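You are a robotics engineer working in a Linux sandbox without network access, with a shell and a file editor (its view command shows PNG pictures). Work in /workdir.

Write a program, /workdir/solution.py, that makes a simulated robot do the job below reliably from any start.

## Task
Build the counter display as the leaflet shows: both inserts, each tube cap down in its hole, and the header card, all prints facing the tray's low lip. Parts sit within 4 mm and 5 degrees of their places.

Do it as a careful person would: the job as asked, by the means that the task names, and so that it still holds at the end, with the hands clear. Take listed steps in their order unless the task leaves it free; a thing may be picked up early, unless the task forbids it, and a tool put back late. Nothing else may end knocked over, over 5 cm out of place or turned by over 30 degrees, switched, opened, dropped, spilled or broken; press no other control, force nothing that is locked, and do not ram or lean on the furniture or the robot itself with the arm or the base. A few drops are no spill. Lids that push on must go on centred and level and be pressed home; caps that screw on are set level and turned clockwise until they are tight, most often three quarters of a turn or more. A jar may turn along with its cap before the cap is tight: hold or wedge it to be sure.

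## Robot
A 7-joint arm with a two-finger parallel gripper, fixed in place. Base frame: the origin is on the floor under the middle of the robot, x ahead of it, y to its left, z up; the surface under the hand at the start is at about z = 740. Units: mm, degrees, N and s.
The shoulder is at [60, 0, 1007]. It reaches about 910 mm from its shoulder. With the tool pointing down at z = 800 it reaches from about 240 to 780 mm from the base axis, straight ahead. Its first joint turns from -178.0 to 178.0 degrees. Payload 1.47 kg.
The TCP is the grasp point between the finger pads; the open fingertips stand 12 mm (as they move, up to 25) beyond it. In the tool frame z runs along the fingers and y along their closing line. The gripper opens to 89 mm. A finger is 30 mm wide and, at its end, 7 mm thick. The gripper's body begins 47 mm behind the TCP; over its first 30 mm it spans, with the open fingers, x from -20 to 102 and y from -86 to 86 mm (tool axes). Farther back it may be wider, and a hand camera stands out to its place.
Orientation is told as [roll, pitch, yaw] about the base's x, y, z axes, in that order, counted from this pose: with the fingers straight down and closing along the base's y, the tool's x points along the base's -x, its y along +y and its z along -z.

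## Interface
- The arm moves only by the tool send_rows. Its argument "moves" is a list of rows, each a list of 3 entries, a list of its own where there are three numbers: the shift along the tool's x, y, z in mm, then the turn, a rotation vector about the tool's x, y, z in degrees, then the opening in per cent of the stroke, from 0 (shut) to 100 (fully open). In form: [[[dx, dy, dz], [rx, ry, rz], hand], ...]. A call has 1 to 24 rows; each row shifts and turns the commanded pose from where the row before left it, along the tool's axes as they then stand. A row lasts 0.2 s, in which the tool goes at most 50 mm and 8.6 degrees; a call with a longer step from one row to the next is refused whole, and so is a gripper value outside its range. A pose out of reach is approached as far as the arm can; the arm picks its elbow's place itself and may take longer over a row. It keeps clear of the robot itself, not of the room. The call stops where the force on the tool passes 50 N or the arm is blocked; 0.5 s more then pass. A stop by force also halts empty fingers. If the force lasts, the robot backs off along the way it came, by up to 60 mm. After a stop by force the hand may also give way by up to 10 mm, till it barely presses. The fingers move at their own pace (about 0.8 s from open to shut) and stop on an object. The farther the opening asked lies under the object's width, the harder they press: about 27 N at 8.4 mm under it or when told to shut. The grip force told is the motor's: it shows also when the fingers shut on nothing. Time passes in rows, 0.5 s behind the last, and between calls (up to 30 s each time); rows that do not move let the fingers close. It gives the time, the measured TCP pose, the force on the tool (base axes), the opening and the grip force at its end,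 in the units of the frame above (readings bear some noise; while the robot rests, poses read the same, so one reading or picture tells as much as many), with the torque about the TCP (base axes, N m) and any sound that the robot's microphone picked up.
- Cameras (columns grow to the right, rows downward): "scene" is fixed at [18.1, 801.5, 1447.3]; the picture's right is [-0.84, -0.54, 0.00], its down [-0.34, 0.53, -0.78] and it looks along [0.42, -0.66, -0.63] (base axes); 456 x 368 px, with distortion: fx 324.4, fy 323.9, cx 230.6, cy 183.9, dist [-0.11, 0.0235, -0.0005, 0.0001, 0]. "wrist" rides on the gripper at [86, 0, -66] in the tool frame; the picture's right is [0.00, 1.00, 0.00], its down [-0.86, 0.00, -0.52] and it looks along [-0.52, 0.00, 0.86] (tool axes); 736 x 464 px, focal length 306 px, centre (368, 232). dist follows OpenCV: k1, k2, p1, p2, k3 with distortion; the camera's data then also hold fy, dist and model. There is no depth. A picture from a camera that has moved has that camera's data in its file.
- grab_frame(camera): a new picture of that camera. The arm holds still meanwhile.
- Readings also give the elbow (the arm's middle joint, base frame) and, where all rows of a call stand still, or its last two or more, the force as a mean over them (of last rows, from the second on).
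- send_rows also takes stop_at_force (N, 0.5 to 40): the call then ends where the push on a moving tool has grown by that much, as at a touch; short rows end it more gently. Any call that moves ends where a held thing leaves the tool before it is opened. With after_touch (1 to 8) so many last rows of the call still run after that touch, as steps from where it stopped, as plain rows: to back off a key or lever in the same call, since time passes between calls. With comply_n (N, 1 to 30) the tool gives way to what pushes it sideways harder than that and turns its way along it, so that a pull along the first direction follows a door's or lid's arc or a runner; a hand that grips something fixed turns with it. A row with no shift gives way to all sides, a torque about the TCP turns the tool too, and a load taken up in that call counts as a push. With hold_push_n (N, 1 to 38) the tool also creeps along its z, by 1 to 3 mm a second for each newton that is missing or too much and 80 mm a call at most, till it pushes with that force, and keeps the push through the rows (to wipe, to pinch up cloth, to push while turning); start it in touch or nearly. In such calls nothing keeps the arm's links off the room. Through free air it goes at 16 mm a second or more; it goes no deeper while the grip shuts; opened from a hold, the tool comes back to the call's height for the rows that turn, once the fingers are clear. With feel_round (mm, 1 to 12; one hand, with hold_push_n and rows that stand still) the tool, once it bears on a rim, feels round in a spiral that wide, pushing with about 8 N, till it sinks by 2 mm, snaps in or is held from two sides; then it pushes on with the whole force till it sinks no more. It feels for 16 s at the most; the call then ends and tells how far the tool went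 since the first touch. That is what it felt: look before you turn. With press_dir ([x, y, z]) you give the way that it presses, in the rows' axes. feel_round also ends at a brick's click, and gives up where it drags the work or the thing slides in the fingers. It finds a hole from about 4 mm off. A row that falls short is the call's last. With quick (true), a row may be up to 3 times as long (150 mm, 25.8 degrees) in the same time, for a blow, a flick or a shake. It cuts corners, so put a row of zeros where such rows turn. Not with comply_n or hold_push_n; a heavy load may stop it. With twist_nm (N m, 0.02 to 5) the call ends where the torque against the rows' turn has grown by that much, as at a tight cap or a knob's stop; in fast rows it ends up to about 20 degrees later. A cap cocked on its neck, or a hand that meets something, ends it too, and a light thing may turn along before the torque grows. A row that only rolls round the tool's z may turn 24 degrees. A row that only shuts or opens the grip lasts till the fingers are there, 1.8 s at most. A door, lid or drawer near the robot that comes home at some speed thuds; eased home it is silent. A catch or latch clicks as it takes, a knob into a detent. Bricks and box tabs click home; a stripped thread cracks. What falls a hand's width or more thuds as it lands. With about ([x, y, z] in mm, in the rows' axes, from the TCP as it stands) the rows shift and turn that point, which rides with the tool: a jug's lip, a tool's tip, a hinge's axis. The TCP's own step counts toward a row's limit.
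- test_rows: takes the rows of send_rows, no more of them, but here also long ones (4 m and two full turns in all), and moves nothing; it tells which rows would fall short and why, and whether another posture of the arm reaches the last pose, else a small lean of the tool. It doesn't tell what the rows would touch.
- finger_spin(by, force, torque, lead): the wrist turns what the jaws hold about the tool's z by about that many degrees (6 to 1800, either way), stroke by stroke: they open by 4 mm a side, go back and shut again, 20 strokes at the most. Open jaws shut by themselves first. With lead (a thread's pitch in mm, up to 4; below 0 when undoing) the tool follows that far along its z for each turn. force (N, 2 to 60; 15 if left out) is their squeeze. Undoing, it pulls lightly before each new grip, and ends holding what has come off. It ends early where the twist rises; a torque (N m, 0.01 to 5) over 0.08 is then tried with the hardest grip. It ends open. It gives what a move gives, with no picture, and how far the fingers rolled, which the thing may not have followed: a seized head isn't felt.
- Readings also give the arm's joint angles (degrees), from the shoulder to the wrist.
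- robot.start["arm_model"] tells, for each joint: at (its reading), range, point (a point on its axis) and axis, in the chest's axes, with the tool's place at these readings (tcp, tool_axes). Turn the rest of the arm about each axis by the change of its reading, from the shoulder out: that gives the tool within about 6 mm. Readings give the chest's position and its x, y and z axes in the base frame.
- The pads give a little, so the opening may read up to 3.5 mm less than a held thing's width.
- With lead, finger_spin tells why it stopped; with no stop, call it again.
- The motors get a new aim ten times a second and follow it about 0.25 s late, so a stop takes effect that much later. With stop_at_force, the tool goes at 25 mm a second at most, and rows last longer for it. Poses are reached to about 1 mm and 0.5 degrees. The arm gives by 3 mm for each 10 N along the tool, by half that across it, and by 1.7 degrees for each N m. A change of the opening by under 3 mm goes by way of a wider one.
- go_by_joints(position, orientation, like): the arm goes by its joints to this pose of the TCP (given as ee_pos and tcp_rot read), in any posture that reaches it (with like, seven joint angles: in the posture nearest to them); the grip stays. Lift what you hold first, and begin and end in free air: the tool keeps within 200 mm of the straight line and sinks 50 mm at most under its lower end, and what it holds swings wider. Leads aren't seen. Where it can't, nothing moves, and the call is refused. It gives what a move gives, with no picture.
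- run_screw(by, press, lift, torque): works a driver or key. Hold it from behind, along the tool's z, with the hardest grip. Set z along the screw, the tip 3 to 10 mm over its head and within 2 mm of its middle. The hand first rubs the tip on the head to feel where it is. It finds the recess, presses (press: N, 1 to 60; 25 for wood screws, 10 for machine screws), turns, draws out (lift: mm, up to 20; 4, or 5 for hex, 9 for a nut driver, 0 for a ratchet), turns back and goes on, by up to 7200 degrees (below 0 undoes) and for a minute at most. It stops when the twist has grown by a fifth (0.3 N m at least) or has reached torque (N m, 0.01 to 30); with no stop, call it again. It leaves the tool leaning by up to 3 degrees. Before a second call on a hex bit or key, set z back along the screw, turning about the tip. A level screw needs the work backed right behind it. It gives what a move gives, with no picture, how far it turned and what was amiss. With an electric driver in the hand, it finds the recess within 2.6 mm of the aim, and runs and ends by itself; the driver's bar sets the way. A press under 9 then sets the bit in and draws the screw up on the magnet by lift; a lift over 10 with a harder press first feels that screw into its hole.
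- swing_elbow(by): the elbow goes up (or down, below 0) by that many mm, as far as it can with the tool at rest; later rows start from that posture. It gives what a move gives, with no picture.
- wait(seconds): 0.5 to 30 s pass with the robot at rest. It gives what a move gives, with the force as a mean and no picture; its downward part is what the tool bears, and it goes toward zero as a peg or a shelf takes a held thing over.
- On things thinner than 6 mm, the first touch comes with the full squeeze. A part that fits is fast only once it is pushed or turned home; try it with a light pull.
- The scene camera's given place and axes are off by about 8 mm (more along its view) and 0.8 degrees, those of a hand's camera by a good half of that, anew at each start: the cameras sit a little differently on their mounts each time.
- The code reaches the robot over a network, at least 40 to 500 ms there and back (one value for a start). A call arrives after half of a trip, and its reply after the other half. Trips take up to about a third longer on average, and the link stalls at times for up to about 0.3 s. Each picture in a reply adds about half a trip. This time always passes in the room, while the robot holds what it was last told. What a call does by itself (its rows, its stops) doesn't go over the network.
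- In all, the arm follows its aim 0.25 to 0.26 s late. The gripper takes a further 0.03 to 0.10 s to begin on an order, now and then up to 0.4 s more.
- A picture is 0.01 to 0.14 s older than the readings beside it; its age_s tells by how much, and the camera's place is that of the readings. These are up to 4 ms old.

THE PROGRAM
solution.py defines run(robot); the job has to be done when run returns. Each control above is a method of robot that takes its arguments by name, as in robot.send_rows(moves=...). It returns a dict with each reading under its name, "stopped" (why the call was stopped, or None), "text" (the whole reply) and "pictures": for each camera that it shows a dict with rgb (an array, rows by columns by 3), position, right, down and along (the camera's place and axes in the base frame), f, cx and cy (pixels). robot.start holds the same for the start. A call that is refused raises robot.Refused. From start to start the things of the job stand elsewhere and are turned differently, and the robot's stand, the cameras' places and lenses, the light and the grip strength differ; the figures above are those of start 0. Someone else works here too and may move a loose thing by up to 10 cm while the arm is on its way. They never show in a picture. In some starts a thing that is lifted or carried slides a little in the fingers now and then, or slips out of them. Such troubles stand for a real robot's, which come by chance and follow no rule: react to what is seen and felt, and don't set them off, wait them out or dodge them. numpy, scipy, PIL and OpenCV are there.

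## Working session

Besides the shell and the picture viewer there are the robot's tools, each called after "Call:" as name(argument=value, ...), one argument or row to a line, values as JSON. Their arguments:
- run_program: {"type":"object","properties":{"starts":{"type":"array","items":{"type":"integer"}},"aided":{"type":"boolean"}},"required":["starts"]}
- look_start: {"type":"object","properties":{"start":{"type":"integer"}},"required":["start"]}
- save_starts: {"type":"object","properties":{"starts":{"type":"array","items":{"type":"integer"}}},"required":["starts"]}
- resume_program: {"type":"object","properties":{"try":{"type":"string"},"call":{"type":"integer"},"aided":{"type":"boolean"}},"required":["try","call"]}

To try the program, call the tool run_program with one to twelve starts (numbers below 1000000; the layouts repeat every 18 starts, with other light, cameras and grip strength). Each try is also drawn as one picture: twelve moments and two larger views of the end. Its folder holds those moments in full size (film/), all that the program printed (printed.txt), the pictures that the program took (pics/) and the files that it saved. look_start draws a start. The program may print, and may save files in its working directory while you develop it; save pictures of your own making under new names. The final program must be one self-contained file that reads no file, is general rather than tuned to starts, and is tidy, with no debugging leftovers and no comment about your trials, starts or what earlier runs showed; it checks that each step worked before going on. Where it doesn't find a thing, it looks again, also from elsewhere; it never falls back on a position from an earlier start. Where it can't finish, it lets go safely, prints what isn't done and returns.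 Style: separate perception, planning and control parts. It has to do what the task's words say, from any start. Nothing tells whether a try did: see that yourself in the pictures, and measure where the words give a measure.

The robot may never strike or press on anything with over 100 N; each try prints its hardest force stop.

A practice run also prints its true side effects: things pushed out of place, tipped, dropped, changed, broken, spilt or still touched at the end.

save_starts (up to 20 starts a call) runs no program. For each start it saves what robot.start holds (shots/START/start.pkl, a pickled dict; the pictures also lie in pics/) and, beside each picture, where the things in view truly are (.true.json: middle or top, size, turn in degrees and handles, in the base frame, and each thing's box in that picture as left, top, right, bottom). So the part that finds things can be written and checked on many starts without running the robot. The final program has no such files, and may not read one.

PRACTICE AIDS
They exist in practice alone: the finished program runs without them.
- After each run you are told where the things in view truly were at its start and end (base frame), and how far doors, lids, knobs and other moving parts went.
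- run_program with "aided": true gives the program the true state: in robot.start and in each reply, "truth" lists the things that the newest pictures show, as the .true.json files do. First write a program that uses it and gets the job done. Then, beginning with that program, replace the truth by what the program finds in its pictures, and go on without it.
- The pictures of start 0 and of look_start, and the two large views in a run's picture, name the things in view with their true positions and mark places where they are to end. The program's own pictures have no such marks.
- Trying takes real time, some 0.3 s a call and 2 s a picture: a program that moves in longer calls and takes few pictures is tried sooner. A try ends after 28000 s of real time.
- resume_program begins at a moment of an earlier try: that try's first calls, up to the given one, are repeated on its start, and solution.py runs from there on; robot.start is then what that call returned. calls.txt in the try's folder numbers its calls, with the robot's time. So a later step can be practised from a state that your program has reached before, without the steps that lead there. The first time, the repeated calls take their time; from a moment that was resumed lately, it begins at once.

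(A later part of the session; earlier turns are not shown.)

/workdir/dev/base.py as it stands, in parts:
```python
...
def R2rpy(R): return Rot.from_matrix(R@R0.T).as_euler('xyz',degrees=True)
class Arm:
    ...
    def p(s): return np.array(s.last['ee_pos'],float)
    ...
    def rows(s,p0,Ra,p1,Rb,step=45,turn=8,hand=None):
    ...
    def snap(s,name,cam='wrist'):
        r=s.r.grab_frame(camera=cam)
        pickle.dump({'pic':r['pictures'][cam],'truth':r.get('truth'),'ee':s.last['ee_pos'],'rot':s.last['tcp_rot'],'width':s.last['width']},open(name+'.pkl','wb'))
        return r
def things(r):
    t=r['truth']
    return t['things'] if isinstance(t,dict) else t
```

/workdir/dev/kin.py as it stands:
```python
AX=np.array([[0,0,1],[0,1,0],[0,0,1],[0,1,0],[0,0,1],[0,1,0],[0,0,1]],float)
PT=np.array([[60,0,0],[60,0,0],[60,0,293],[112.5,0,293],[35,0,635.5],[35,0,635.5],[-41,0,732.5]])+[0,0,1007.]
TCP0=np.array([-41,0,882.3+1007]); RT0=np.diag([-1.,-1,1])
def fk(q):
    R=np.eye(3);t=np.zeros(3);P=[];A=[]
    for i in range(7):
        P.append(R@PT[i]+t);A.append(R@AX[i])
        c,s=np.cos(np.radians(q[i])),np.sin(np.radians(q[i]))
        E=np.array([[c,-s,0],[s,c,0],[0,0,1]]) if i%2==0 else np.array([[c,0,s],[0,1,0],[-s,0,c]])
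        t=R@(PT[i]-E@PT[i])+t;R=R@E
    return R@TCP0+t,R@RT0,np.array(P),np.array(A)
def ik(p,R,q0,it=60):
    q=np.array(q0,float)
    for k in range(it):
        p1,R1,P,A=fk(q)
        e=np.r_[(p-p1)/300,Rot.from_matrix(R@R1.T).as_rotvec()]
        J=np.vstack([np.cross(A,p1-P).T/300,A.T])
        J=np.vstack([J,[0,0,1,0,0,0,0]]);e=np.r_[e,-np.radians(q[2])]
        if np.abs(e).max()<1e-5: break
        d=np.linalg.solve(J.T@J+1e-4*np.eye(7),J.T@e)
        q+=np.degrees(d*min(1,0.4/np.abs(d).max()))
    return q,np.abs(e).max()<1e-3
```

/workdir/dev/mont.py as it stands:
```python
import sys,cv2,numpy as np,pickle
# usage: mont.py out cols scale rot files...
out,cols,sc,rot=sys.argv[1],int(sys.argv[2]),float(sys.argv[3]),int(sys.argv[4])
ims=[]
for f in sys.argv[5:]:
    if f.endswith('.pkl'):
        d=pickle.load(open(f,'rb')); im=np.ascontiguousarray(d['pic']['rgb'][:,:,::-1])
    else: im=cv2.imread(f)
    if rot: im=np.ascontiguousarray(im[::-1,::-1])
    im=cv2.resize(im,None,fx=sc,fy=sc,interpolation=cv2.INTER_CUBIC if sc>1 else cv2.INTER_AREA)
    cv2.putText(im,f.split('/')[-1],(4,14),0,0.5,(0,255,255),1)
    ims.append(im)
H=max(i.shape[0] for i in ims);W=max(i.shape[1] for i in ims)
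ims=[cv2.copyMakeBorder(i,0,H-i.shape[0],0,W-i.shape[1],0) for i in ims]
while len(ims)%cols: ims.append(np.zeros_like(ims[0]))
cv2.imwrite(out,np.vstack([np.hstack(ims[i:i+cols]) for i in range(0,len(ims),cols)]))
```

```bash
cd /workdir; cat runs/004_start0/printed.txt | cut -c1-200
```

```text
[ 1.55240995e+01 -2.03177778e+01 -1.38282559e-06  1.18690810e+02
 -1.99323379e-06  8.16269480e+01  1.55240995e+01] True
joints t 3.9 [ 420.  100. 1080.] err [ 0.2 -0.2 -0.1] [0.  0.1 0. ] fkerr [ 0.1 -0.3 -0.1] [-0.06 -0.01 -0.07] None q [15.7, -20.2, -0.2, 118.6, -0.1, 81.7, 15.6]
time_s: 3.9
ee_pos: [420.2, 99.8, 1079.9]
tcp_rot: [0.0, -0.1, -180.0]
wrist_force: [0.4, -0.3, 0.6]
torque: [0.0, 0.0, -0.03]
width: 88.6
grip_force: 0.1
joint angles: [15.7, -20.2, -0.2, 118.6, -0.1, 81.7, 15.6]
elbow: [9.3, -14.9, 1299.1]
chest position: [0.1, 0.1, 1006.9]
chest axes: [[1.0, 0.0, 0.0], [0.0, 1.0, 0.0], [0.0, 0.0, 1.0]]
  still t 4.9 [ 420.  100. 1080.] err [ 0.  -0.2  0.3] [0.  0.  0.1] fkerr [ 0.1  0.3 -0.5] [-0.03 -0.01  0.03] None q [15.8, -20.3, -0.2, 118.7, -0.1, 81.6, 15.5]
go t 7.7 [ 420.  350. 1000.] err [-0.6 -1.6 -0.6] [0.  0.  0.1] fkerr [-0.2  0.4  0.2] [ 0.02 -0.06  0.03] None q [26.7, 5.0, 18.2, 105.9, -1.7, 69.3, 45.3]
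  still t 9.5 [ 420.  350. 1000.] err [-1.3 -0.7 -0.8] [0.  0.  0.1] fkerr [-0.1  0.2  0.1] [-0.03  0.03  0.03] None q [26.8, 5.1, 18.2, 105.8, -1.7, 69.4, 45.4]
  still t 10.7 [ 420.  350. 1000.] err [-1.2 -0.8 -0.8] [0.  0.  0.1] fkerr [-0.2  0.3  0.1] [-0.03  0.03  0.03] None q [26.8, 5.1, 18.2, 105.8, -1.7, 69.4, 45.4]
  wait t 12.3 [ 420.  350. 1000.] err [-1.2 -0.8 -0.8] [0.  0.  0.1] fkerr [-0.2  0.3  0.1] [-0.03  0.03  0.03] None q [26.8, 5.1, 18.2, 105.8, -1.7, 69.4, 45.4]
go t 13.7 [420. 350. 900.] err [0.2 1.7 0.9] [0.  0.  0.1] fkerr [-0.2  0.  -0.1] [ 0.01  0.02 -0.  ] None q [27.2, 10.9, 18.0, 115.5, -4.1, 54.2, 47.2]
  still t 14.7 [420. 350. 900.] err [0.  0.8 0.4] [0.  0.  0.1] fkerr [-0.1  0.9  0.6] [ 0.06 -0.06  0.  ] None q [27.2, 10.8, 18.0, 115.6, -4.1, 54.1, 47.2]
  still t 15.9 [420. 350. 900.] err [0.  0.8 0.4] [0.  0.  0.1] fkerr [-0.1  0.9  0.6] [ 0.06 -0.06  0.  ] None q [27.2, 10.8, 18.0, 115.6, -4.1, 54.1, 47.2]
  wait t 17.5 [420. 350. 900.] err [0.  0.9 0.4] [0.  0.  0.1] fkerr [-0.1  0.8  0.6] [ 0.06 -0.06  0.  ] None q [27.2, 10.8, 18.0, 115.6, -4.1, 54.1, 47.2]
go t 20.7 [420. 350. 900.] err [ 0.  -0.3  0.5] [ 0.1 -0.1 -0. ] fkerr [ 0.7 -0.7 -0.5] [-0.02  0.07 -0.16] None q [34.3, 10.3, 10.2, 116.0, -2.2, 53.8, 135.8]
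  still t 21.7 [420. 350. 900.] err [ 0.  -0.2  0.5] [0.1 0.  0.1] fkerr [ 0.1 -0.2 -0.5] [-0.   -0.02  0.03] None q [34.3, 10.3, 10.3, 116.0, -2.2, 53.8, 135.6]
  still t 22.9 [420. 350. 900.] err [ 0.  -0.2  0.5] [0.1 0.  0.1] fkerr [ 0.1 -0.2 -0.5] [-0.   -0.02  0.03] None q [34.3, 10.3, 10.3, 116.0, -2.2, 53.8, 135.6]
  wait t 24.5 [420. 350. 900.] err [ 0.  -0.2  0.5] [0.1 0.  0.1] fkerr [ 0.1 -0.2 -0.5] [-0.   -0.02  0.03] None q [34.3, 10.3, 10.3, 116.0, -2.2, 53.8, 135.6]
go t 28.6 [420. 350. 900.] err [-0.2 -0.8  0.4] [ 0.   0.  91.5] fkerr [ 0.1  0.1 -0. ] [-0.02 -0.02  0.05] None q [106.5, 92.0, -111.8, 109.2, 84.5, 111.2, 175.1]
  still t 30.3 [420. 350. 900.] err [-0.5 -0.1  0.3] [ 0.   0.  91.5] fkerr [-0.3  0.2  0.5] [0.08 0.01 0.05] None q [106.6, 91.9, -111.8, 109.2, 84.5, 111.2, 175.2]
go t 31.3 [470. 380. 860.] err [-50.4 -30.2  40.3] [  -0.    -0.  -178.5] fkerr [-0.4  0.3  0.5] [0.08 0.01 0.05] None q [106.6, 91.9, -111.8, 109.2, 84.5, 111.2, 175.2]
  still t 32.3 [470. 380. 860.] err [-50.4 -30.2  40.3] [  -0.    -0.  -178.5] fkerr [-0.4  0.3  0.5] [0.08 0.01 0.05] None q [106.6, 91.9, -111.8, 109.2, 84.5, 111.2, 175.2]
go t 33.2 [470. 380. 860.] err [-51.1 -29.7  39.8] [  0.    -0.16 -89.  ] fkerr [ 0.5 -0.4  0.1] [ 0.04 -0.01 -0.12] None q [102.5, 100.9, -118.4, 109.2, 91.6, 120.1, 175.6]
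  still t 34.3 [470. 380. 860.] err [-51.4 -29.3  39.9] [  0.   0. -89.] fkerr [0.3 0.3 0.2] [0.08 0.01 0.02] None q [102.5, 100.8, -118.4, 109.1, 91.7, 120.2, 175.6]
go t 35.2 [470. 380. 860.] err [-51.4 -29.3  39.9] [ 0.  0. 91.] fkerr [ 0.2 -0.1  0.2] [-0.    0.02 -0.03] None q [102.5, 100.8, -118.4, 109.1, 91.6, 120.2, 175.6]
  still t 36.3 [470. 380. 860.] err [-51.4 -29.3  39.9] [ 0.  0. 91.] fkerr [ 0.2 -0.1  0.2] [-0.    0.02 -0.03] None q [102.5, 100.8, -118.4, 109.1, 91.6, 120.2, 175.6]
go t 37.2 [470. 380. 880.] err [-51.4 -29.3  19.9] [ -31.09   -0.27 -176.3 ] fkerr [ 0.2 -0.1  0.2] [-0.    0.02 -0.03] None q [102.5, 100.8, -118.4, 109.1, 91.6, 120.2, 175.6]
  still t 38.2 [470. 380. 880.] err [-51.4 -29.3  19.9] [ -31.09   -0.27 -176.3 ] fkerr [ 0.2 -0.1  0.2] [-0.    0.02 -0.03] None q [102.5, 100.8, -118.4, 109.1, 91.6, 120.2, 175.6]
go t 39.2 [526. 145. 900.] err [-107.9  206.7   -1.1] [  -0.    -0.  -178.5] fkerr [-0.1  0.2  0.2] [-0.04 -0.02  0.1 ] None q [102.7, 100.9, -118.3, 109.1, 91.7, 120.1, 175.2]
  still t 40.2 [526. 145. 900.] err [-107.8  206.6   -1. ] [  -0.    -0.  -178.5] fkerr [-0.2  0.3  0.1] [-0.04 -0.02  0.1 ] None q [102.7, 100.9, -118.3, 109.1, 91.7, 120.1, 175.2]
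go t 41.2 [526. 145. 850.] err [-107.8  206.6   49. ] [  0.    0.  -88.5] fkerr [-0.2  0.3  0.1] [-0.04 -0.02  0.1 ] None q [102.7, 100.9, -118.3, 109.1, 91.7, 120.1, 175.2]
  still t 42.2 [526. 145. 850.] err [-107.8  206.6   49. ] [  0.    0.  -88.5] fkerr [-0.2  0.3  0.1] [-0.04 -0.02  0.1 ] None q [102.7, 100.9, -118.3, 109.1, 91.7, 120.1, 175.2]
go t 43.2 [526. 145. 850.] err [-107.8  206.6   49. ] [ 0.   0.  91.5] fkerr [-0.2  0.3  0.1] [-0.04 -0.02  0.1 ] None q [102.7, 100.9, -118.3, 109.1, 91.7, 120.1, 175.2]
  still t 44.2 [526. 145. 850.] err [-107.8  206.6   49. ] [ 0.   0.  91.5] fkerr [-0.2  0.3  0.1] [-0.04 -0.02  0.1 ] None q [102.7, 100.9, -118.3, 109.1, 91.7, 120.1, 175.2]
go t 45.1 [526. 145. 820.] err [-107.8  206.6   79. ] [  -0.    -0.  -178.5] fkerr [-0.2  0.3  0.1] [-0.04 -0.02  0.1 ] None q [102.7, 100.9, -118.3, 109.1, 91.7, 120.1, 175.2]
  still t 46.2 [526. 145. 820.] err [-107.8  206.6   79. ] [  -0.    -0.  -178.5] fkerr [-0.2  0.3  0.1] [-0.04 -0.02  0.1 ] None q [102.7, 100.9, -118.3, 109.1, 91.7, 120.1, 175.2]
go t 47.1 [521. 145. 820.] err [-97.9 206.7  79.4] [  -0.    -0.  -178.5] fkerr [ 0.   0.5 -0.3] [-0.07  0.01  0.1 ] None q [101.9, 100.5, -118.1, 108.2, 91.8, 119.8, 175.2]
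  still t 48.2 [521. 145. 820.] err [-98.1 206.1  79.6] [  -0.    -0.  -178.5] fkerr [ 0.4 -0.4 -0.3] [-0.06  0.   -0.03] None q [101.9, 100.5, -118.1, 108.4, 91.7, 119.8, 175.1]
go t 49.1 [521. 146. 820.] err [-98.8 204.6  79.5] [  -0.    -0.  -178.5] fkerr [-0.3  0.6  0.5] [ 0.07 -0.    0.12] None q [102.1, 100.5, -118.2, 108.6, 91.7, 119.9, 175.0]
  still t 50.1 [521. 146. 820.] err [-98.8 204.6  79.5] [  -0.    -0.  -178.5] fkerr [-0.3  0.1  0.5] [-0.02  0.    0.07] None q [102.1, 100.5, -118.2, 108.6, 91.6, 119.9, 175.0]
go t 51.3 [521. 146. 818.] err [-98.8 204.8  79.4] [  -0.    -0.  -178.5] fkerr [ 0.  -0.5 -0.1] [-0.02  0.02 -0.06] None q [102.2, 100.7, -117.9, 108.8, 91.8, 119.7, 175.1]
  still t 52.3 [521. 146. 818.] err [-98.7 204.8  79.5] [  -0.    -0.  -178.5] fkerr [-0.1 -0.5 -0.2] [-0.02  0.02 -0.06] None q [102.2, 100.7, -117.9, 108.8, 91.8, 119.7, 175.1]
go t 53.2 [370.  -8. 850.] err [ 59.3 364.4  48.5] [  -0.77   -0.48 -178.  ] fkerr [ 0.3 -0.1 -0.3] [ 0.03  0.01 -0.03] None q [100.6, 99.6, -117.6, 106.0, 91.9, 119.5, 175.4]
  still t 54.3 [370.  -8. 850.] err [ 59.3 364.4  48.4] [  -0.61   -0.48 -178.  ] fkerr [-0.2  0.  -0.1] [ 0.07  0.1  -0.02] None q [100.7, 99.6, -117.6, 106.1, 91.9, 119.5, 175.4]
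go t 55.6 [370.  -8. 800.] err [ 57.6 364.2  48.3] [  -0.29   -0.59 -176.96] fkerr [ 0.1  0.  -0. ] [0.04 0.06 0.03] None q [88.3, 96.6, -110.9, 91.4, 94.4, 131.1, 175.2]
  still t 56.8 [370.  -8. 800.] err [ 57.8 363.5  47.4] [  -0.45   -0.45 -177.1 ] fkerr [-0.1  0.2  0.4] [ 0.01 -0.07  0.06] None q [88.3, 96.8, -111.0, 91.6, 94.6, 131.2, 175.2]
go t 57.8 [370.  -8. 800.] err [ 57.7 363.5  47.3] [-16.43  15.2  -86.16] fkerr [0.  0.2 0.5] [ 0.01 -0.07  0.06] None q [88.3, 96.8, -111.0, 91.6, 94.6, 131.2, 175.2]
  still t 58.8 [370.  -8. 800.] err [ 57.8 363.5  47.3] [-16.43  15.2  -86.16] fkerr [-0.1  0.2  0.5] [ 0.01 -0.07  0.06] None q [88.3, 96.8, -111.0, 91.6, 94.6, 131.2, 175.2]
go t 59.8 [370.  -8. 800.] err [ 57.7 363.5  47.3] [15.4  16.65 91.79] fkerr [-0.2  0.2 -0.1] [0.01 0.03 0.05] None q [88.3, 96.8, -110.9, 91.6, 94.6, 131.2, 175.2]
  still t 60.8 [370.  -8. 800.] err [ 57.7 363.5  47.3] [15.4  16.65 91.79] fkerr [0.  0.2 0.5] [ 0.01 -0.07  0.06] None q [88.3, 96.8, -111.0, 91.6, 94.6, 131.2, 175.2]
go t 61.8 [ 330. -200.  900.] err [ 97.7 555.5 -52.7] [ -31.21   -1.22 -174.42] fkerr [0.  0.2 0.5] [ 0.01 -0.07  0.06] None q [88.3, 96.8, -111.0, 91.6, 94.6, 131.2, 175.2]
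  still t 62.8 [ 330. -200.  900.] err [ 97.7 555.5 -52.7] [ -31.21   -1.22 -174.42] fkerr [0.  0.2 0.5] [ 0.01 -0.07  0.06] None q [88.3, 96.8, -111.0, 91.6, 94.6, 131.2, 175.2]
go t 63.7 [ 330. -200. 1050.] err [ 106.   556.6 -176.9] [ -31.15   -1.17 -174.05] fkerr [-0.4  0.2 -0.1] [-0.04  0.09  0.02] None q [86.4, 92.2, -110.7, 87.8, 91.2, 130.9, 175.3]
  still t 64.8 [ 330. -200. 1050.] err [ 106.   556.6 -177. ] [ -31.15   -1.17 -174.05] fkerr [-0.2  0.4 -0.1] [-0.05 -0.01  0.06] None q [86.4, 92.3, -110.8, 87.8, 91.3, 130.9, 175.3]
go t 65.7 [ 600. -160. 1050.] err [-167.   516.2 -177. ] [ -24.75    7.97 -134.99] fkerr [ 0.1 -0.3 -0.2] [-0.11  0.07 -0.02] None q [86.9, 92.4, -110.8, 88.5, 91.0, 131.0, 175.1]
  still t 66.8 [ 600. -160. 1050.] err [-166.9  516.2 -177. ] [ -24.75    7.97 -134.99] fkerr [-0.  -0.1  0.5] [-0.01  0.06 -0.02] None q [86.9, 92.3, -110.8, 88.5, 91.0, 131.0, 175.1]
go t 69.9 [ 600. -160. 1030.] err [-172.7  514.5 -176. ] [ -24.91    7.86 -134.97] fkerr [ 0.2 -0.2 -0. ] [-0.07 -0.02 -0.04] None q [88.1, 96.0, -111.2, 91.2, 93.6, 131.5, 84.7]
  still t 70.9 [ 600. -160. 1030.] err [-172.8  514.7 -176.2] [ -24.96    7.77 -135.08] fkerr [ 0.3 -0.4  0.2] [-0.   -0.01 -0.04] None q [88.1, 96.0, -111.2, 91.2, 93.6, 131.5, 84.8]
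grip 70 70.0 0.0 [427.2, 354.7, 853.8] [0.4, -0.1, 0.7]
grip 55 54.8 0.1 [427.2, 354.7, 853.8] [-1.1, -0.1, 0.4]
grip 40 40.1 0.0 [427.2, 354.7, 853.8] [-0.5, 0.3, -0.2]
grip 28 28.1 0.0 [427.2, 354.7, 853.8] [-0.5, -0.5, 0.1]
grip 15 14.9 0.0 [427.2, 354.7, 853.8] [-0.3, 0.0, -0.4]
grip 3 3.9 0.1 [427.2, 354.7, 853.8] [0.1, 0.6, -0.2]
grip 0 0.1 22.1 [427.2, 354.7, 853.8] [0.2, -0.9, 0.4]
```

```bash
cd /workdir; r=runs/004_start0; python3 dev/mont.py view/b.png 3 0.8 0 $r/{s0,s1,s2,w70,w55,w40,w28,w15,w0}.pkl
cat > dev/crop.py <<'E'
import cv2,numpy as np,pickle,json,sys
sys.path.insert(0,'dev')
exec(open('dev/base.py').read());exec(open('dev/kin.py').read())
def proj(p,P):
    P=np.asarray(P,float)-p['position']; x=P@p['right'];y=P@p['down'];z=P@p['along'];x=x/z;y=y/z
    if 'dist' in p:
        k1,k2,p1,p2,k3=p['dist'][:5];r=x*x+y*y;s=1+k1*r+k2*r*r+k3*r**3
        x,y=x*s+2*p1*x*y+p2*(r+2*x*x),y*s+p1*(r+2*y*y)+2*p2*x*y
    return np.stack([p['cx']+p['f']*x,p['cy']+p.get('fy',p['f'])*y],-1)
ims=[]
for i in (7,12,13,15,6,8):
    d=pickle.load(open(f'shots/{i}/start.pkl','rb'));p=d['pictures']['scene']
    print(i,p['f'],p['rgb'].shape,p['dist'],p['model'])
    e=np.array(d['ee_pos'])
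    u,v=np.meshgrid(np.arange(-200,200,.8),np.arange(360,-60,-.8))
    P=e+np.stack([u,u*0,v],-1)
    m=proj(p,P).astype(np.float32)
    im=cv2.remap(p['rgb'][:,:,::-1],m[...,0],m[...,1],cv2.INTER_CUBIC)
    for k in range(-200,201,50): cv2.line(im,(int((k+200)/.8),0),(int((k+200)/.8),525),(0,200,255),1)
    for k in range(-50,351,50): cv2.line(im,(0,int((360-k)/.8)),(500,int((360-k)/.8)),(0,200,255) if k else (0,0,255),1)
    ims.append(im)
cv2.imwrite('view/a.png',np.vstack([np.hstack(ims[:3]),np.hstack(ims[3:])]))
E
python3 dev/crop.py
```

```text
7 446.0 (368, 456, 3) [-1.10e-01  2.35e-02 -5.00e-04  1.00e-04  0.00e+00] radial
12 446.0 (368, 456, 3) [-1.10e-01  2.35e-02 -5.00e-04  1.00e-04  0.00e+00] radial
13 446.0 (368, 456, 3) [-1.10e-01  2.35e-02 -5.00e-04  1.00e-04  0.00e+00] radial
15 446.0 (368, 456, 3) [-1.10e-01  2.35e-02 -5.00e-04  1.00e-04  0.00e+00] radial
6 446.0 (368, 456, 3) [-1.10e-01  2.35e-02 -5.00e-04  1.00e-04  0.00e+00] radial
8 446.0 (368, 456, 3) [-1.10e-01  2.35e-02 -5.00e-04  1.00e-04  0.00e+00] radial
```

View /workdir/view/a.png

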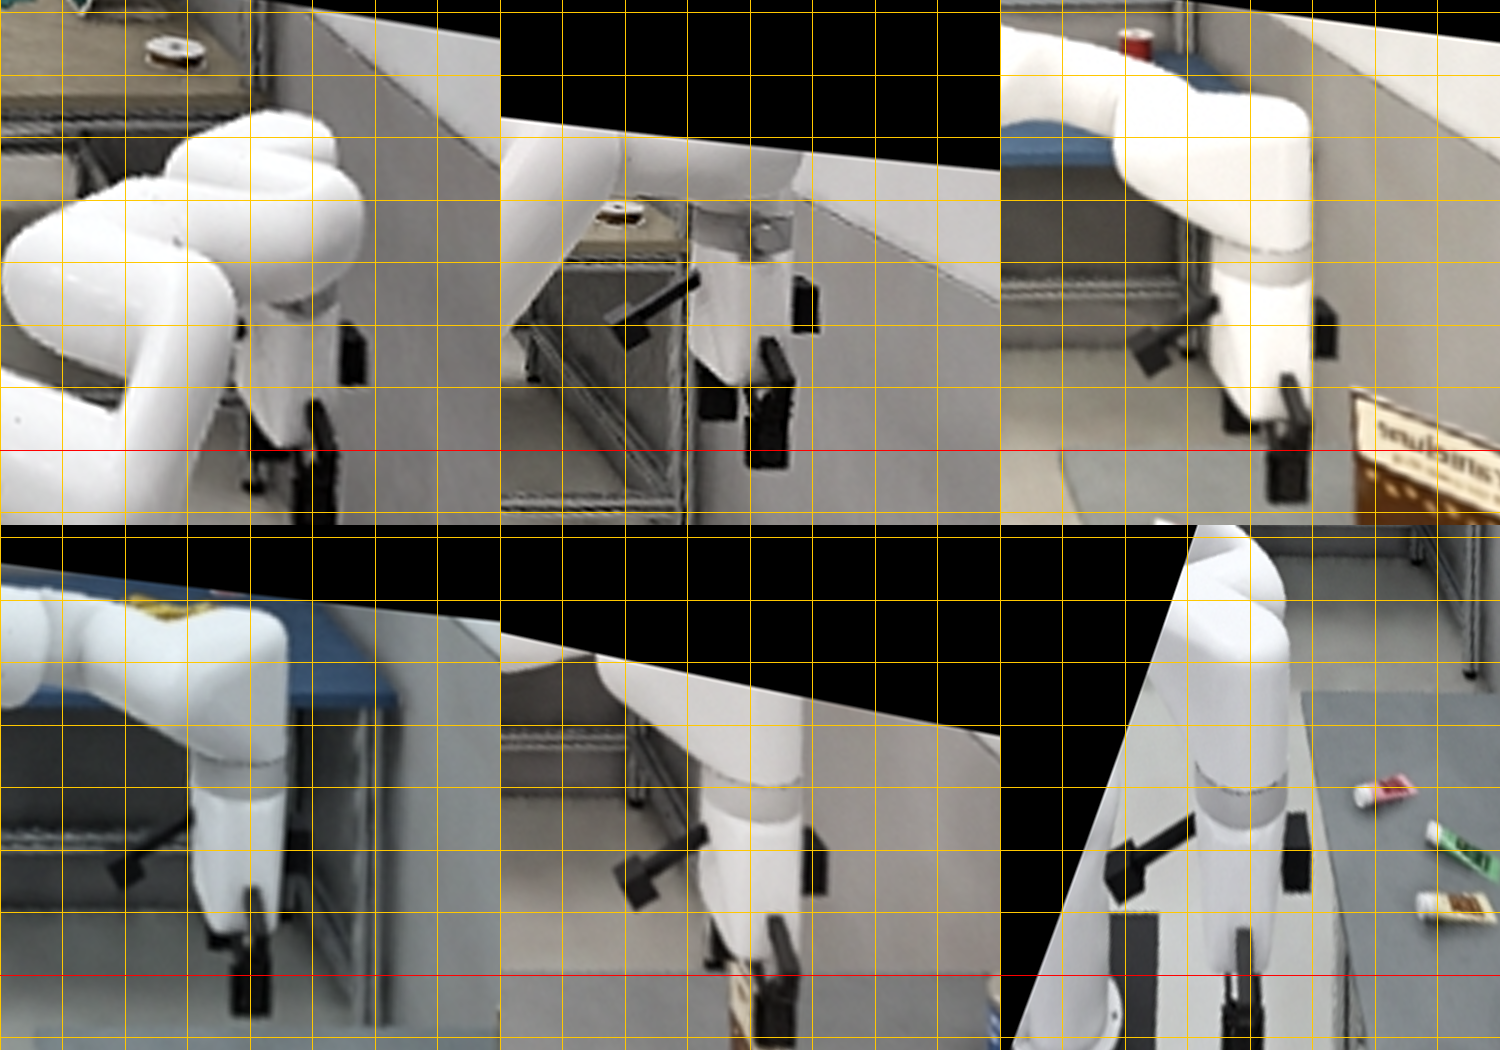

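View /workdir/view/b.png

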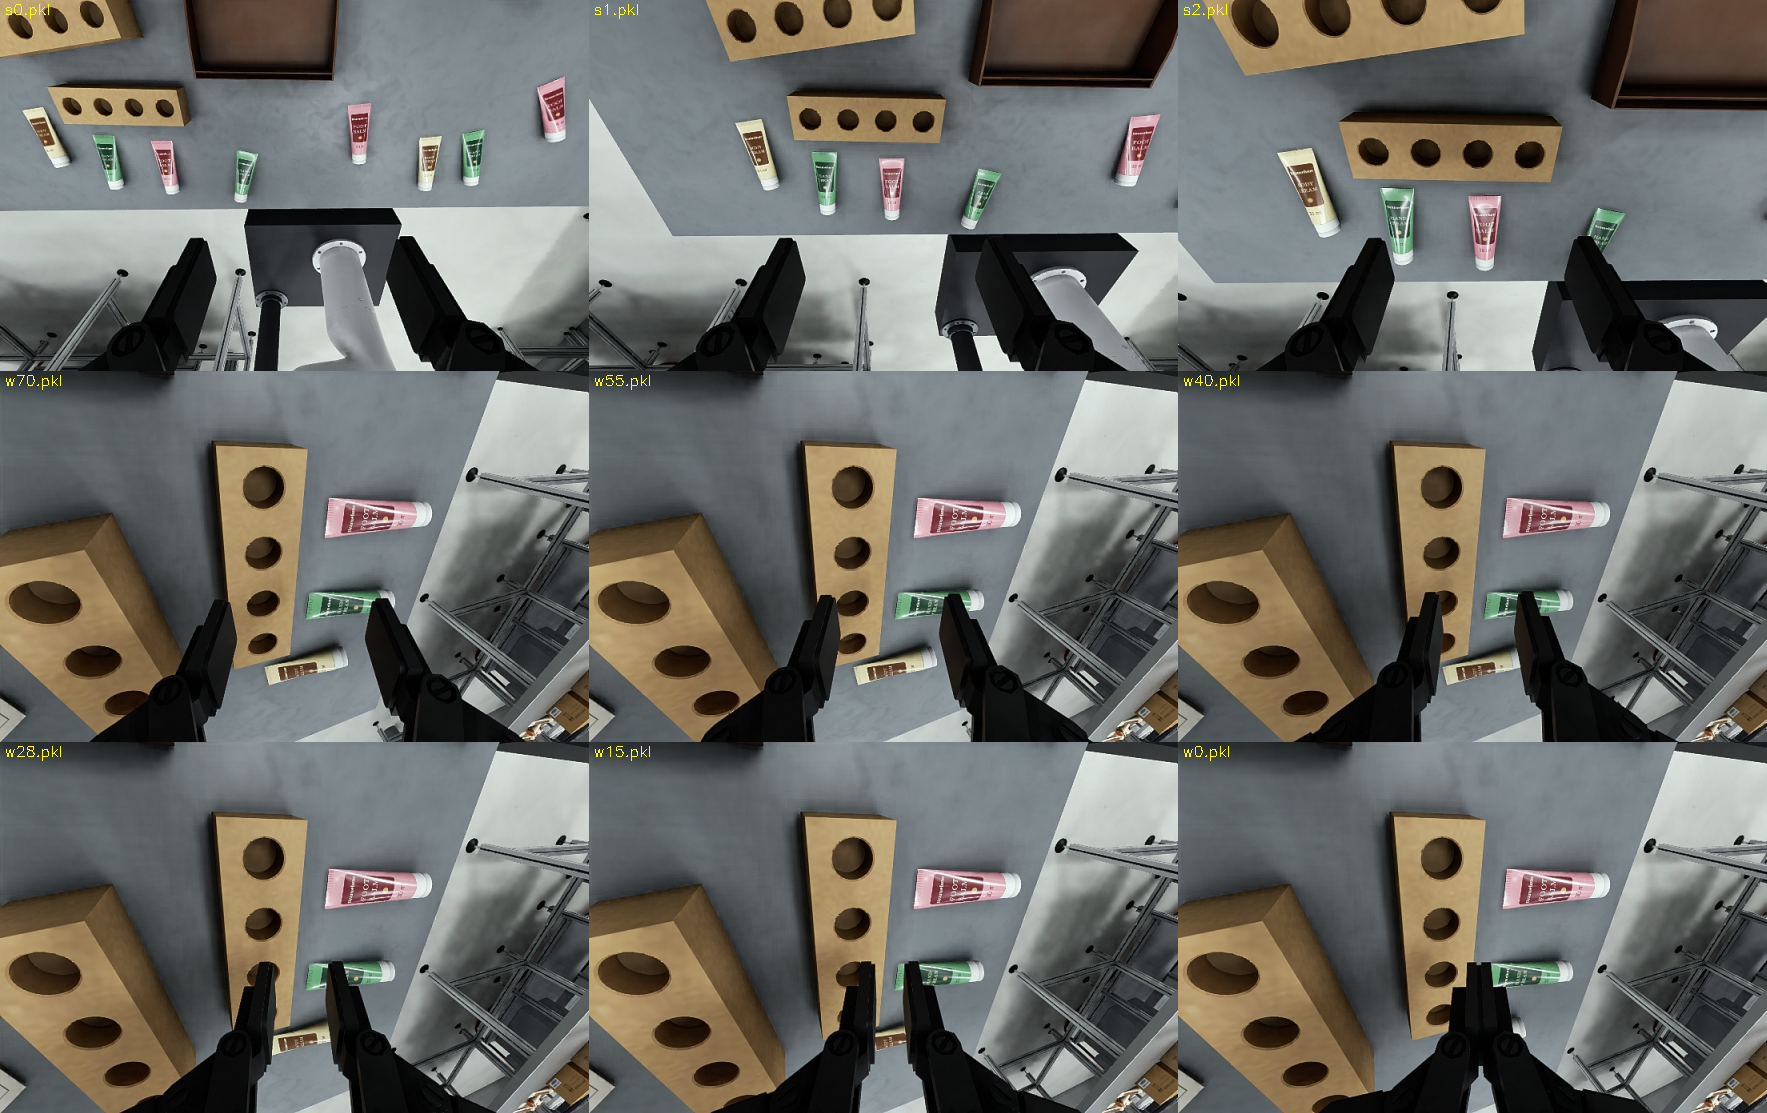

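```bash
cd /workdir; cat > dev/arm2.py <<'E'
def hand(yaw,tilt=0.):
    """yaw: azimuth of tool x (camera side); tilt>0 swings the fingers away from the camera side"""
    return Rot.from_euler('z',yaw,degrees=True).as_matrix()@Rot.from_euler('y',tilt,degrees=True).as_matrix()@np.diag([1.,-1,-1])
def wrap(a): return (a+180)%360-180
def solve(p,R):
    az=np.degrees(np.arctan2(p[1],p[0]-60)); yaw=np.degrees(np.arctan2(-R[0,1],R[1,1]))+180
    q,ok=ik(np.array(p,float),R,[az,10,0,100,0,70,wrap(az-yaw)])
    return q,ok
class Arm2(Arm):
    def __init__(s,r):
        super().__init__(r); s.cp=s.p; s.cR=s.R; s.log=[]; s.verbose=True
    def rep(s,tag):
        e=s.p-s.cp; er=Rot.from_matrix(s.R@s.cR.T).as_rotvec(degrees=True)
        q=s.last['joint angles']
        if s.verbose: print(tag,s.last['time_s'],np.round(s.cp),'err',np.round(e,1),np.round(er,1),s.last['stopped'] or '','q',np.round(q).astype(int),'F',s.last['wrist_force'],'w',s.last['width'],s.last['grip_force'])
        s.log.append((tag,s.cp,s.cR,s.p,s.R,q))
    def go(s,p,R=None,**kw):
        R=s.cR if R is None else R
        p=np.array(p,float); rows=s.rows(s.cp,s.cR,p,R,kw.pop('step',45))
        for i in range(0,len(rows),24): s.last=s.r.send_rows(moves=rows[i:i+24],**kw)
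        s.cp,s.cR=p,R; s.rep('go')
        if s.last['stopped']: s.cp=s.p
    def still(s,n=2):
        s.last=s.r.send_rows(moves=[[[0,0,0],[0,0,0],s.hand]]*n); s.rep('  still')
    def joints(s,p,R,like=None):
        p=np.array(p,float)
        if like is None:
            like,ok=solve(p,R)
            if not ok or abs(like[6])>172 or like[3]<28: print('no ik',p,like); return False
        s.last=s.r.go_by_joints(position=p.tolist(),orientation=R2rpy(R).tolist(),like=[float(v) for v in like])
        s.cp,s.cR=p,R; s.rep('joints'); return True
E
cat dev/base.py dev/kin.py dev/arm2.py > solution.py; cat >> solution.py <<'E'
def run(robot):
    a=Arm2(robot); a.verbose=False
    T=things(robot.start)
    g=lambda n:np.array([t for t in T if n in t['name']][0]['centre'],float)
    k=[0]
    def look(target,dist,yaw,off):
        R=hand(yaw,off-31.2)
        along=R@np.array([-.517,0,.856])
        p=np.array(target)-along*dist-R@np.array([86,0,-66.])
        if a.joints(p,R):
            a.still(1); a.snap('v%02d'%k[0]); k[0]+=1
    a.go(a.p+[0,0,1100-a.p[2]])
    tr=g('tray');lo=g('low');ta=g('tall');ca=g('header')
    look([tr[0],tr[1]+250,740],430,0,0)
    look([tr[0],tr[1],740],430,0,0)
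    look([tr[0],tr[1]-250,740],450,0,0)
    look([tr[0],tr[1],740],430,0,0)
    look(tr,220,0,10); look(tr,220,90,20); look(tr,220,-90,20);look(tr,170,0,31);look(tr,170,-90,31);look(tr,170,90,31)
    m=(lo+ta)/2
    look(m,250,0,10); look(m,250,120,20); look(m,250,-60,20); look(lo,170,0,20);look(lo,170,170,31);look(ta,170,170,31)
    look([tr[0],tr[1],740],430,0,0)
    look([tr[0]+200,tr[1]+170,860],400,140,40)
    look([tr[0]+200,tr[1]+170,860],450,-120,30)
    look([tr[0],tr[1],740],430,0,0)
    look(ca+[0,0,0],330,120,35);look(ca+[0,0,0],330,100,31)
    a.snap('scene','scene')
E
```

```text
(no output)
```

Call:
run_program(
  starts=[0,5,16],
  aided=true,
)

```text
start 0: the program ran to its end; ended at 81 s after 62 calls; force stops 0; side effects: none; picture: runs/005_start0/film.png
truly, at the start (base frame, mm): display tray middle [526.0, 145.0, 759.0], turned 89.0 degrees; tall display insert middle [532.0, 418.0, 767.0], turned 97.0 degrees; low display insert middle [425.0, 373.0, 756.0], turned -92.0 degrees; header card middle [622.0, -160.0, 848.0], turned -130.0 degrees; body cream travel tube middle [368.0, 531.0, 748.0], turned -82.0 degrees; body cream travel tube middle [312.0, -141.0, 748.0], turned -85.0 degrees; foot balm travel tube middle [309.0, 340.0, 748.0], turned -90.0 degrees; foot balm travel tube middle [406.0, -322.0, 748.0], turned -64.0 degrees; foot balm travel tube middle [370.0, -8.0, 748.0], turned -85.0 degrees; hand cream travel tube middle [321.0, 442.0, 748.0], turned -92.0 degrees; hand cream travel tube middle [323.0, -220.0, 748.0], turned -78.0 degrees; hand cream travel tube middle [288.0, 200.0, 748.0], turned -103.0 degrees; slotted block middle [624.0, -162.0, 757.0], turned -130.0 degrees
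truly, at the end (base frame, mm): display tray middle [526.0, 145.0, 759.0], turned 89.0 degrees; tall display insert middle [532.0, 418.0, 767.0], turned 97.0 degrees; low display insert middle [425.0, 373.0, 756.0], turned -92.0 degrees; header card middle [622.0, -160.0, 848.0], turned -130.0 degrees; body cream travel tube middle [368.0, 531.0, 748.0], turned -82.0 degrees; body cream travel tube middle [312.0, -141.0, 748.0], turned -85.0 degrees; foot balm travel tube middle [309.0, 340.0, 748.0], turned -90.0 degrees; foot balm travel tube middle [406.0, -322.0, 748.0], turned -64.0 degrees; foot balm travel tube middle [370.0, -8.0, 748.0], turned -85.0 degrees; hand cream travel tube middle [321.0, 442.0, 748.0], turned -92.0 degrees; hand cream travel tube middle [323.0, -220.0, 748.0], turned -78.0 degrees; hand cream travel tube middle [288.0, 200.0, 748.0], turned -103.0 degrees; slotted block middle [624.0, -162.0, 757.0], turned -130.0 degrees
no ik [ 602.15874758  418.91514923 1114.66563561] [ 4.11725902e+01  5.76066026e+01 -2.17124760e-04  8.32675278e+00
 -8.73556143e+00  1.12343626e+02 -1.02147731e+02]
no ik [ 656.0334916   193.81445262 1182.20120004] [ 1.83801554e+01  5.03631184e+01 -1.94963552e-05  8.32675278e+00
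 -8.54598666e-01  1.22086239e+02  1.37953203e+02]

start 5: the program ran to its end; ended at 75 s after 62 calls; force stops 0; side effects: none; picture: runs/005_start5/film.png
truly, at the start (base frame, mm): display tray middle [498.0, 141.0, 759.0], turned -28.0 degrees; tall display insert middle [578.0, 474.0, 767.0], turned -84.0 degrees; low display insert middle [476.0, 383.0, 756.0], turned -96.0 degrees; header card middle [494.0, -116.0, 848.0], turned -90.0 degrees; body cream travel tube middle [369.0, 535.0, 748.0], turned -96.0 degrees; body cream travel tube middle [366.0, -88.0, 748.0], turned -85.0 degrees; foot balm travel tube middle [363.0, 383.0, 748.0], turned -87.0 degrees; foot balm travel tube middle [427.0, -285.0, 748.0], turned -108.0 degrees; foot balm travel tube middle [361.0, -9.0, 748.0], turned -95.0 degrees; hand cream travel tube middle [345.0, 464.0, 748.0], turned -104.0 degrees; hand cream travel tube middle [352.0, -198.0, 748.0], turned -92.0 degrees; hand cream travel tube middle [338.0, 295.0, 748.0], turned -110.0 degrees; slotted block middle [497.0, -116.0, 757.0], turned -90.0 degrees
truly, at the end (base frame, mm): display tray middle [498.0, 141.0, 759.0], turned -28.0 degrees; tall display insert middle [578.0, 474.0, 767.0], turned -84.0 degrees; low display insert middle [476.0, 383.0, 756.0], turned -96.0 degrees; header card middle [494.0, -116.0, 848.0], turned -90.0 degrees; body cream travel tube middle [369.0, 535.0, 748.0], turned -96.0 degrees; body cream travel tube middle [366.0, -88.0, 748.0], turned -85.0 degrees; foot balm travel tube middle [363.0, 383.0, 748.0], turned -87.0 degrees; foot balm travel tube middle [427.0, -285.0, 748.0], turned -108.0 degrees; foot balm travel tube middle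 [361.0, -9.0, 748.0], turned -95.0 degrees; hand cream travel tube middle [345.0, 464.0, 748.0], turned -104.0 degrees; hand cream travel tube middle [352.0, -198.0, 748.0], turned -92.0 degrees; hand cream travel tube middle [338.0, 295.0, 748.0], turned -110.0 degrees; slotted block middle [497.0, -116.0, 757.0], turned -90.0 degrees
no ik [ 574.15874758  414.91514923 1114.66563561] [ 4.25620948e+01  5.65989854e+01 -1.55395968e-04  8.32675278e+00
 -9.08878645e+00  1.13580025e+02 -1.01098387e+02]
no ik [ 628.0334916   189.81445262 1182.20120004] [ 1.88641609e+01  4.89450550e+01 -1.39713735e-05  8.32675278e+00
 -8.91694600e-01  1.23557290e+02  1.38391249e+02]

start 16: the program ran to its end; ended at 81 s after 62 calls; force stops 0; side effects: none; picture: runs/005_start16/film.png
truly, at the start (base frame, mm): display tray middle [678.0, -25.0, 759.0], turned 3.0 degrees; tall display insert middle [671.0, 322.0, 767.0], turned -98.0 degrees; low display insert middle [573.0, 308.0, 756.0], turned -83.0 degrees; header card middle [684.0, -212.0, 848.0], turned -73.0 degrees; body cream travel tube middle [440.0, 425.0, 748.0], turned -66.0 degrees; body cream travel tube middle [432.0, -179.0, 748.0], turned -83.0 degrees; foot balm travel tube middle [432.0, 282.0, 748.0], turned -86.0 degrees; foot balm travel tube middle [547.0, -367.0, 748.0], turned -60.0 degrees; foot balm travel tube middle [473.0, -45.0, 748.0], turned -46.0 degrees; hand cream travel tube middle [460.0, 350.0, 748.0], turned -92.0 degrees; hand cream travel tube middle [562.0, -163.0, 748.0], turned -117.0 degrees; hand cream travel tube middle [563.0, 91.0, 748.0], turned -74.0 degrees; slotted block middle [687.0, -211.0, 757.0], turned -73.0 degrees
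truly, at the end (base frame, mm): display tray middle [678.0, -25.0, 759.0], turned 3.0 degrees; tall display insert middle [671.0, 322.0, 767.0], turned -98.0 degrees; low display insert middle [573.0, 308.0, 756.0], turned -83.0 degrees; header card middle [684.0, -212.0, 848.0], turned -73.0 degrees; body cream travel tube middle [440.0, 425.0, 748.0], turned -66.0 degrees; body cream travel tube middle [432.0, -179.0, 748.0], turned -83.0 degrees; foot balm travel tube middle [432.0, 282.0, 748.0], turned -86.0 degrees; foot balm travel tube middle [547.0, -367.0, 748.0], turned -60.0 degrees; foot balm travel tube middle [473.0, -45.0, 748.0], turned -46.0 degrees; hand cream travel tube middle [460.0, 350.0, 748.0], turned -92.0 degrees; hand cream travel tube middle [562.0, -163.0, 748.0], turned -117.0 degrees; hand cream travel tube middle [563.0, 91.0, 748.0], turned -74.0 degrees; slotted block middle [687.0, -211.0, 757.0], turned -73.0 degrees
no ik [ 754.15874758  248.91514923 1114.66563561] [ 2.25542287e+01  5.94415992e+01 -2.93613489e-04  8.32675278e+00
 -7.32896770e+00  1.07809949e+02 -1.19852241e+02]
no ik [ 808.0334916    23.81445262 1182.20120004] [ 2.19554927e+00  5.56080470e+01 -5.72741507e-05  8.32675278e+00
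 -9.08710280e-01  1.16363598e+02  1.21844889e+02]
```

```bash
cd /workdir; r=runs/005_start16; python3 dev/mont.py view/a.png 4 0.62 0 $r/v{00,01,02,04,05,06,07,08,09,10,11,12,13,14,15,18}.pkl
```

```text
(no output)
```

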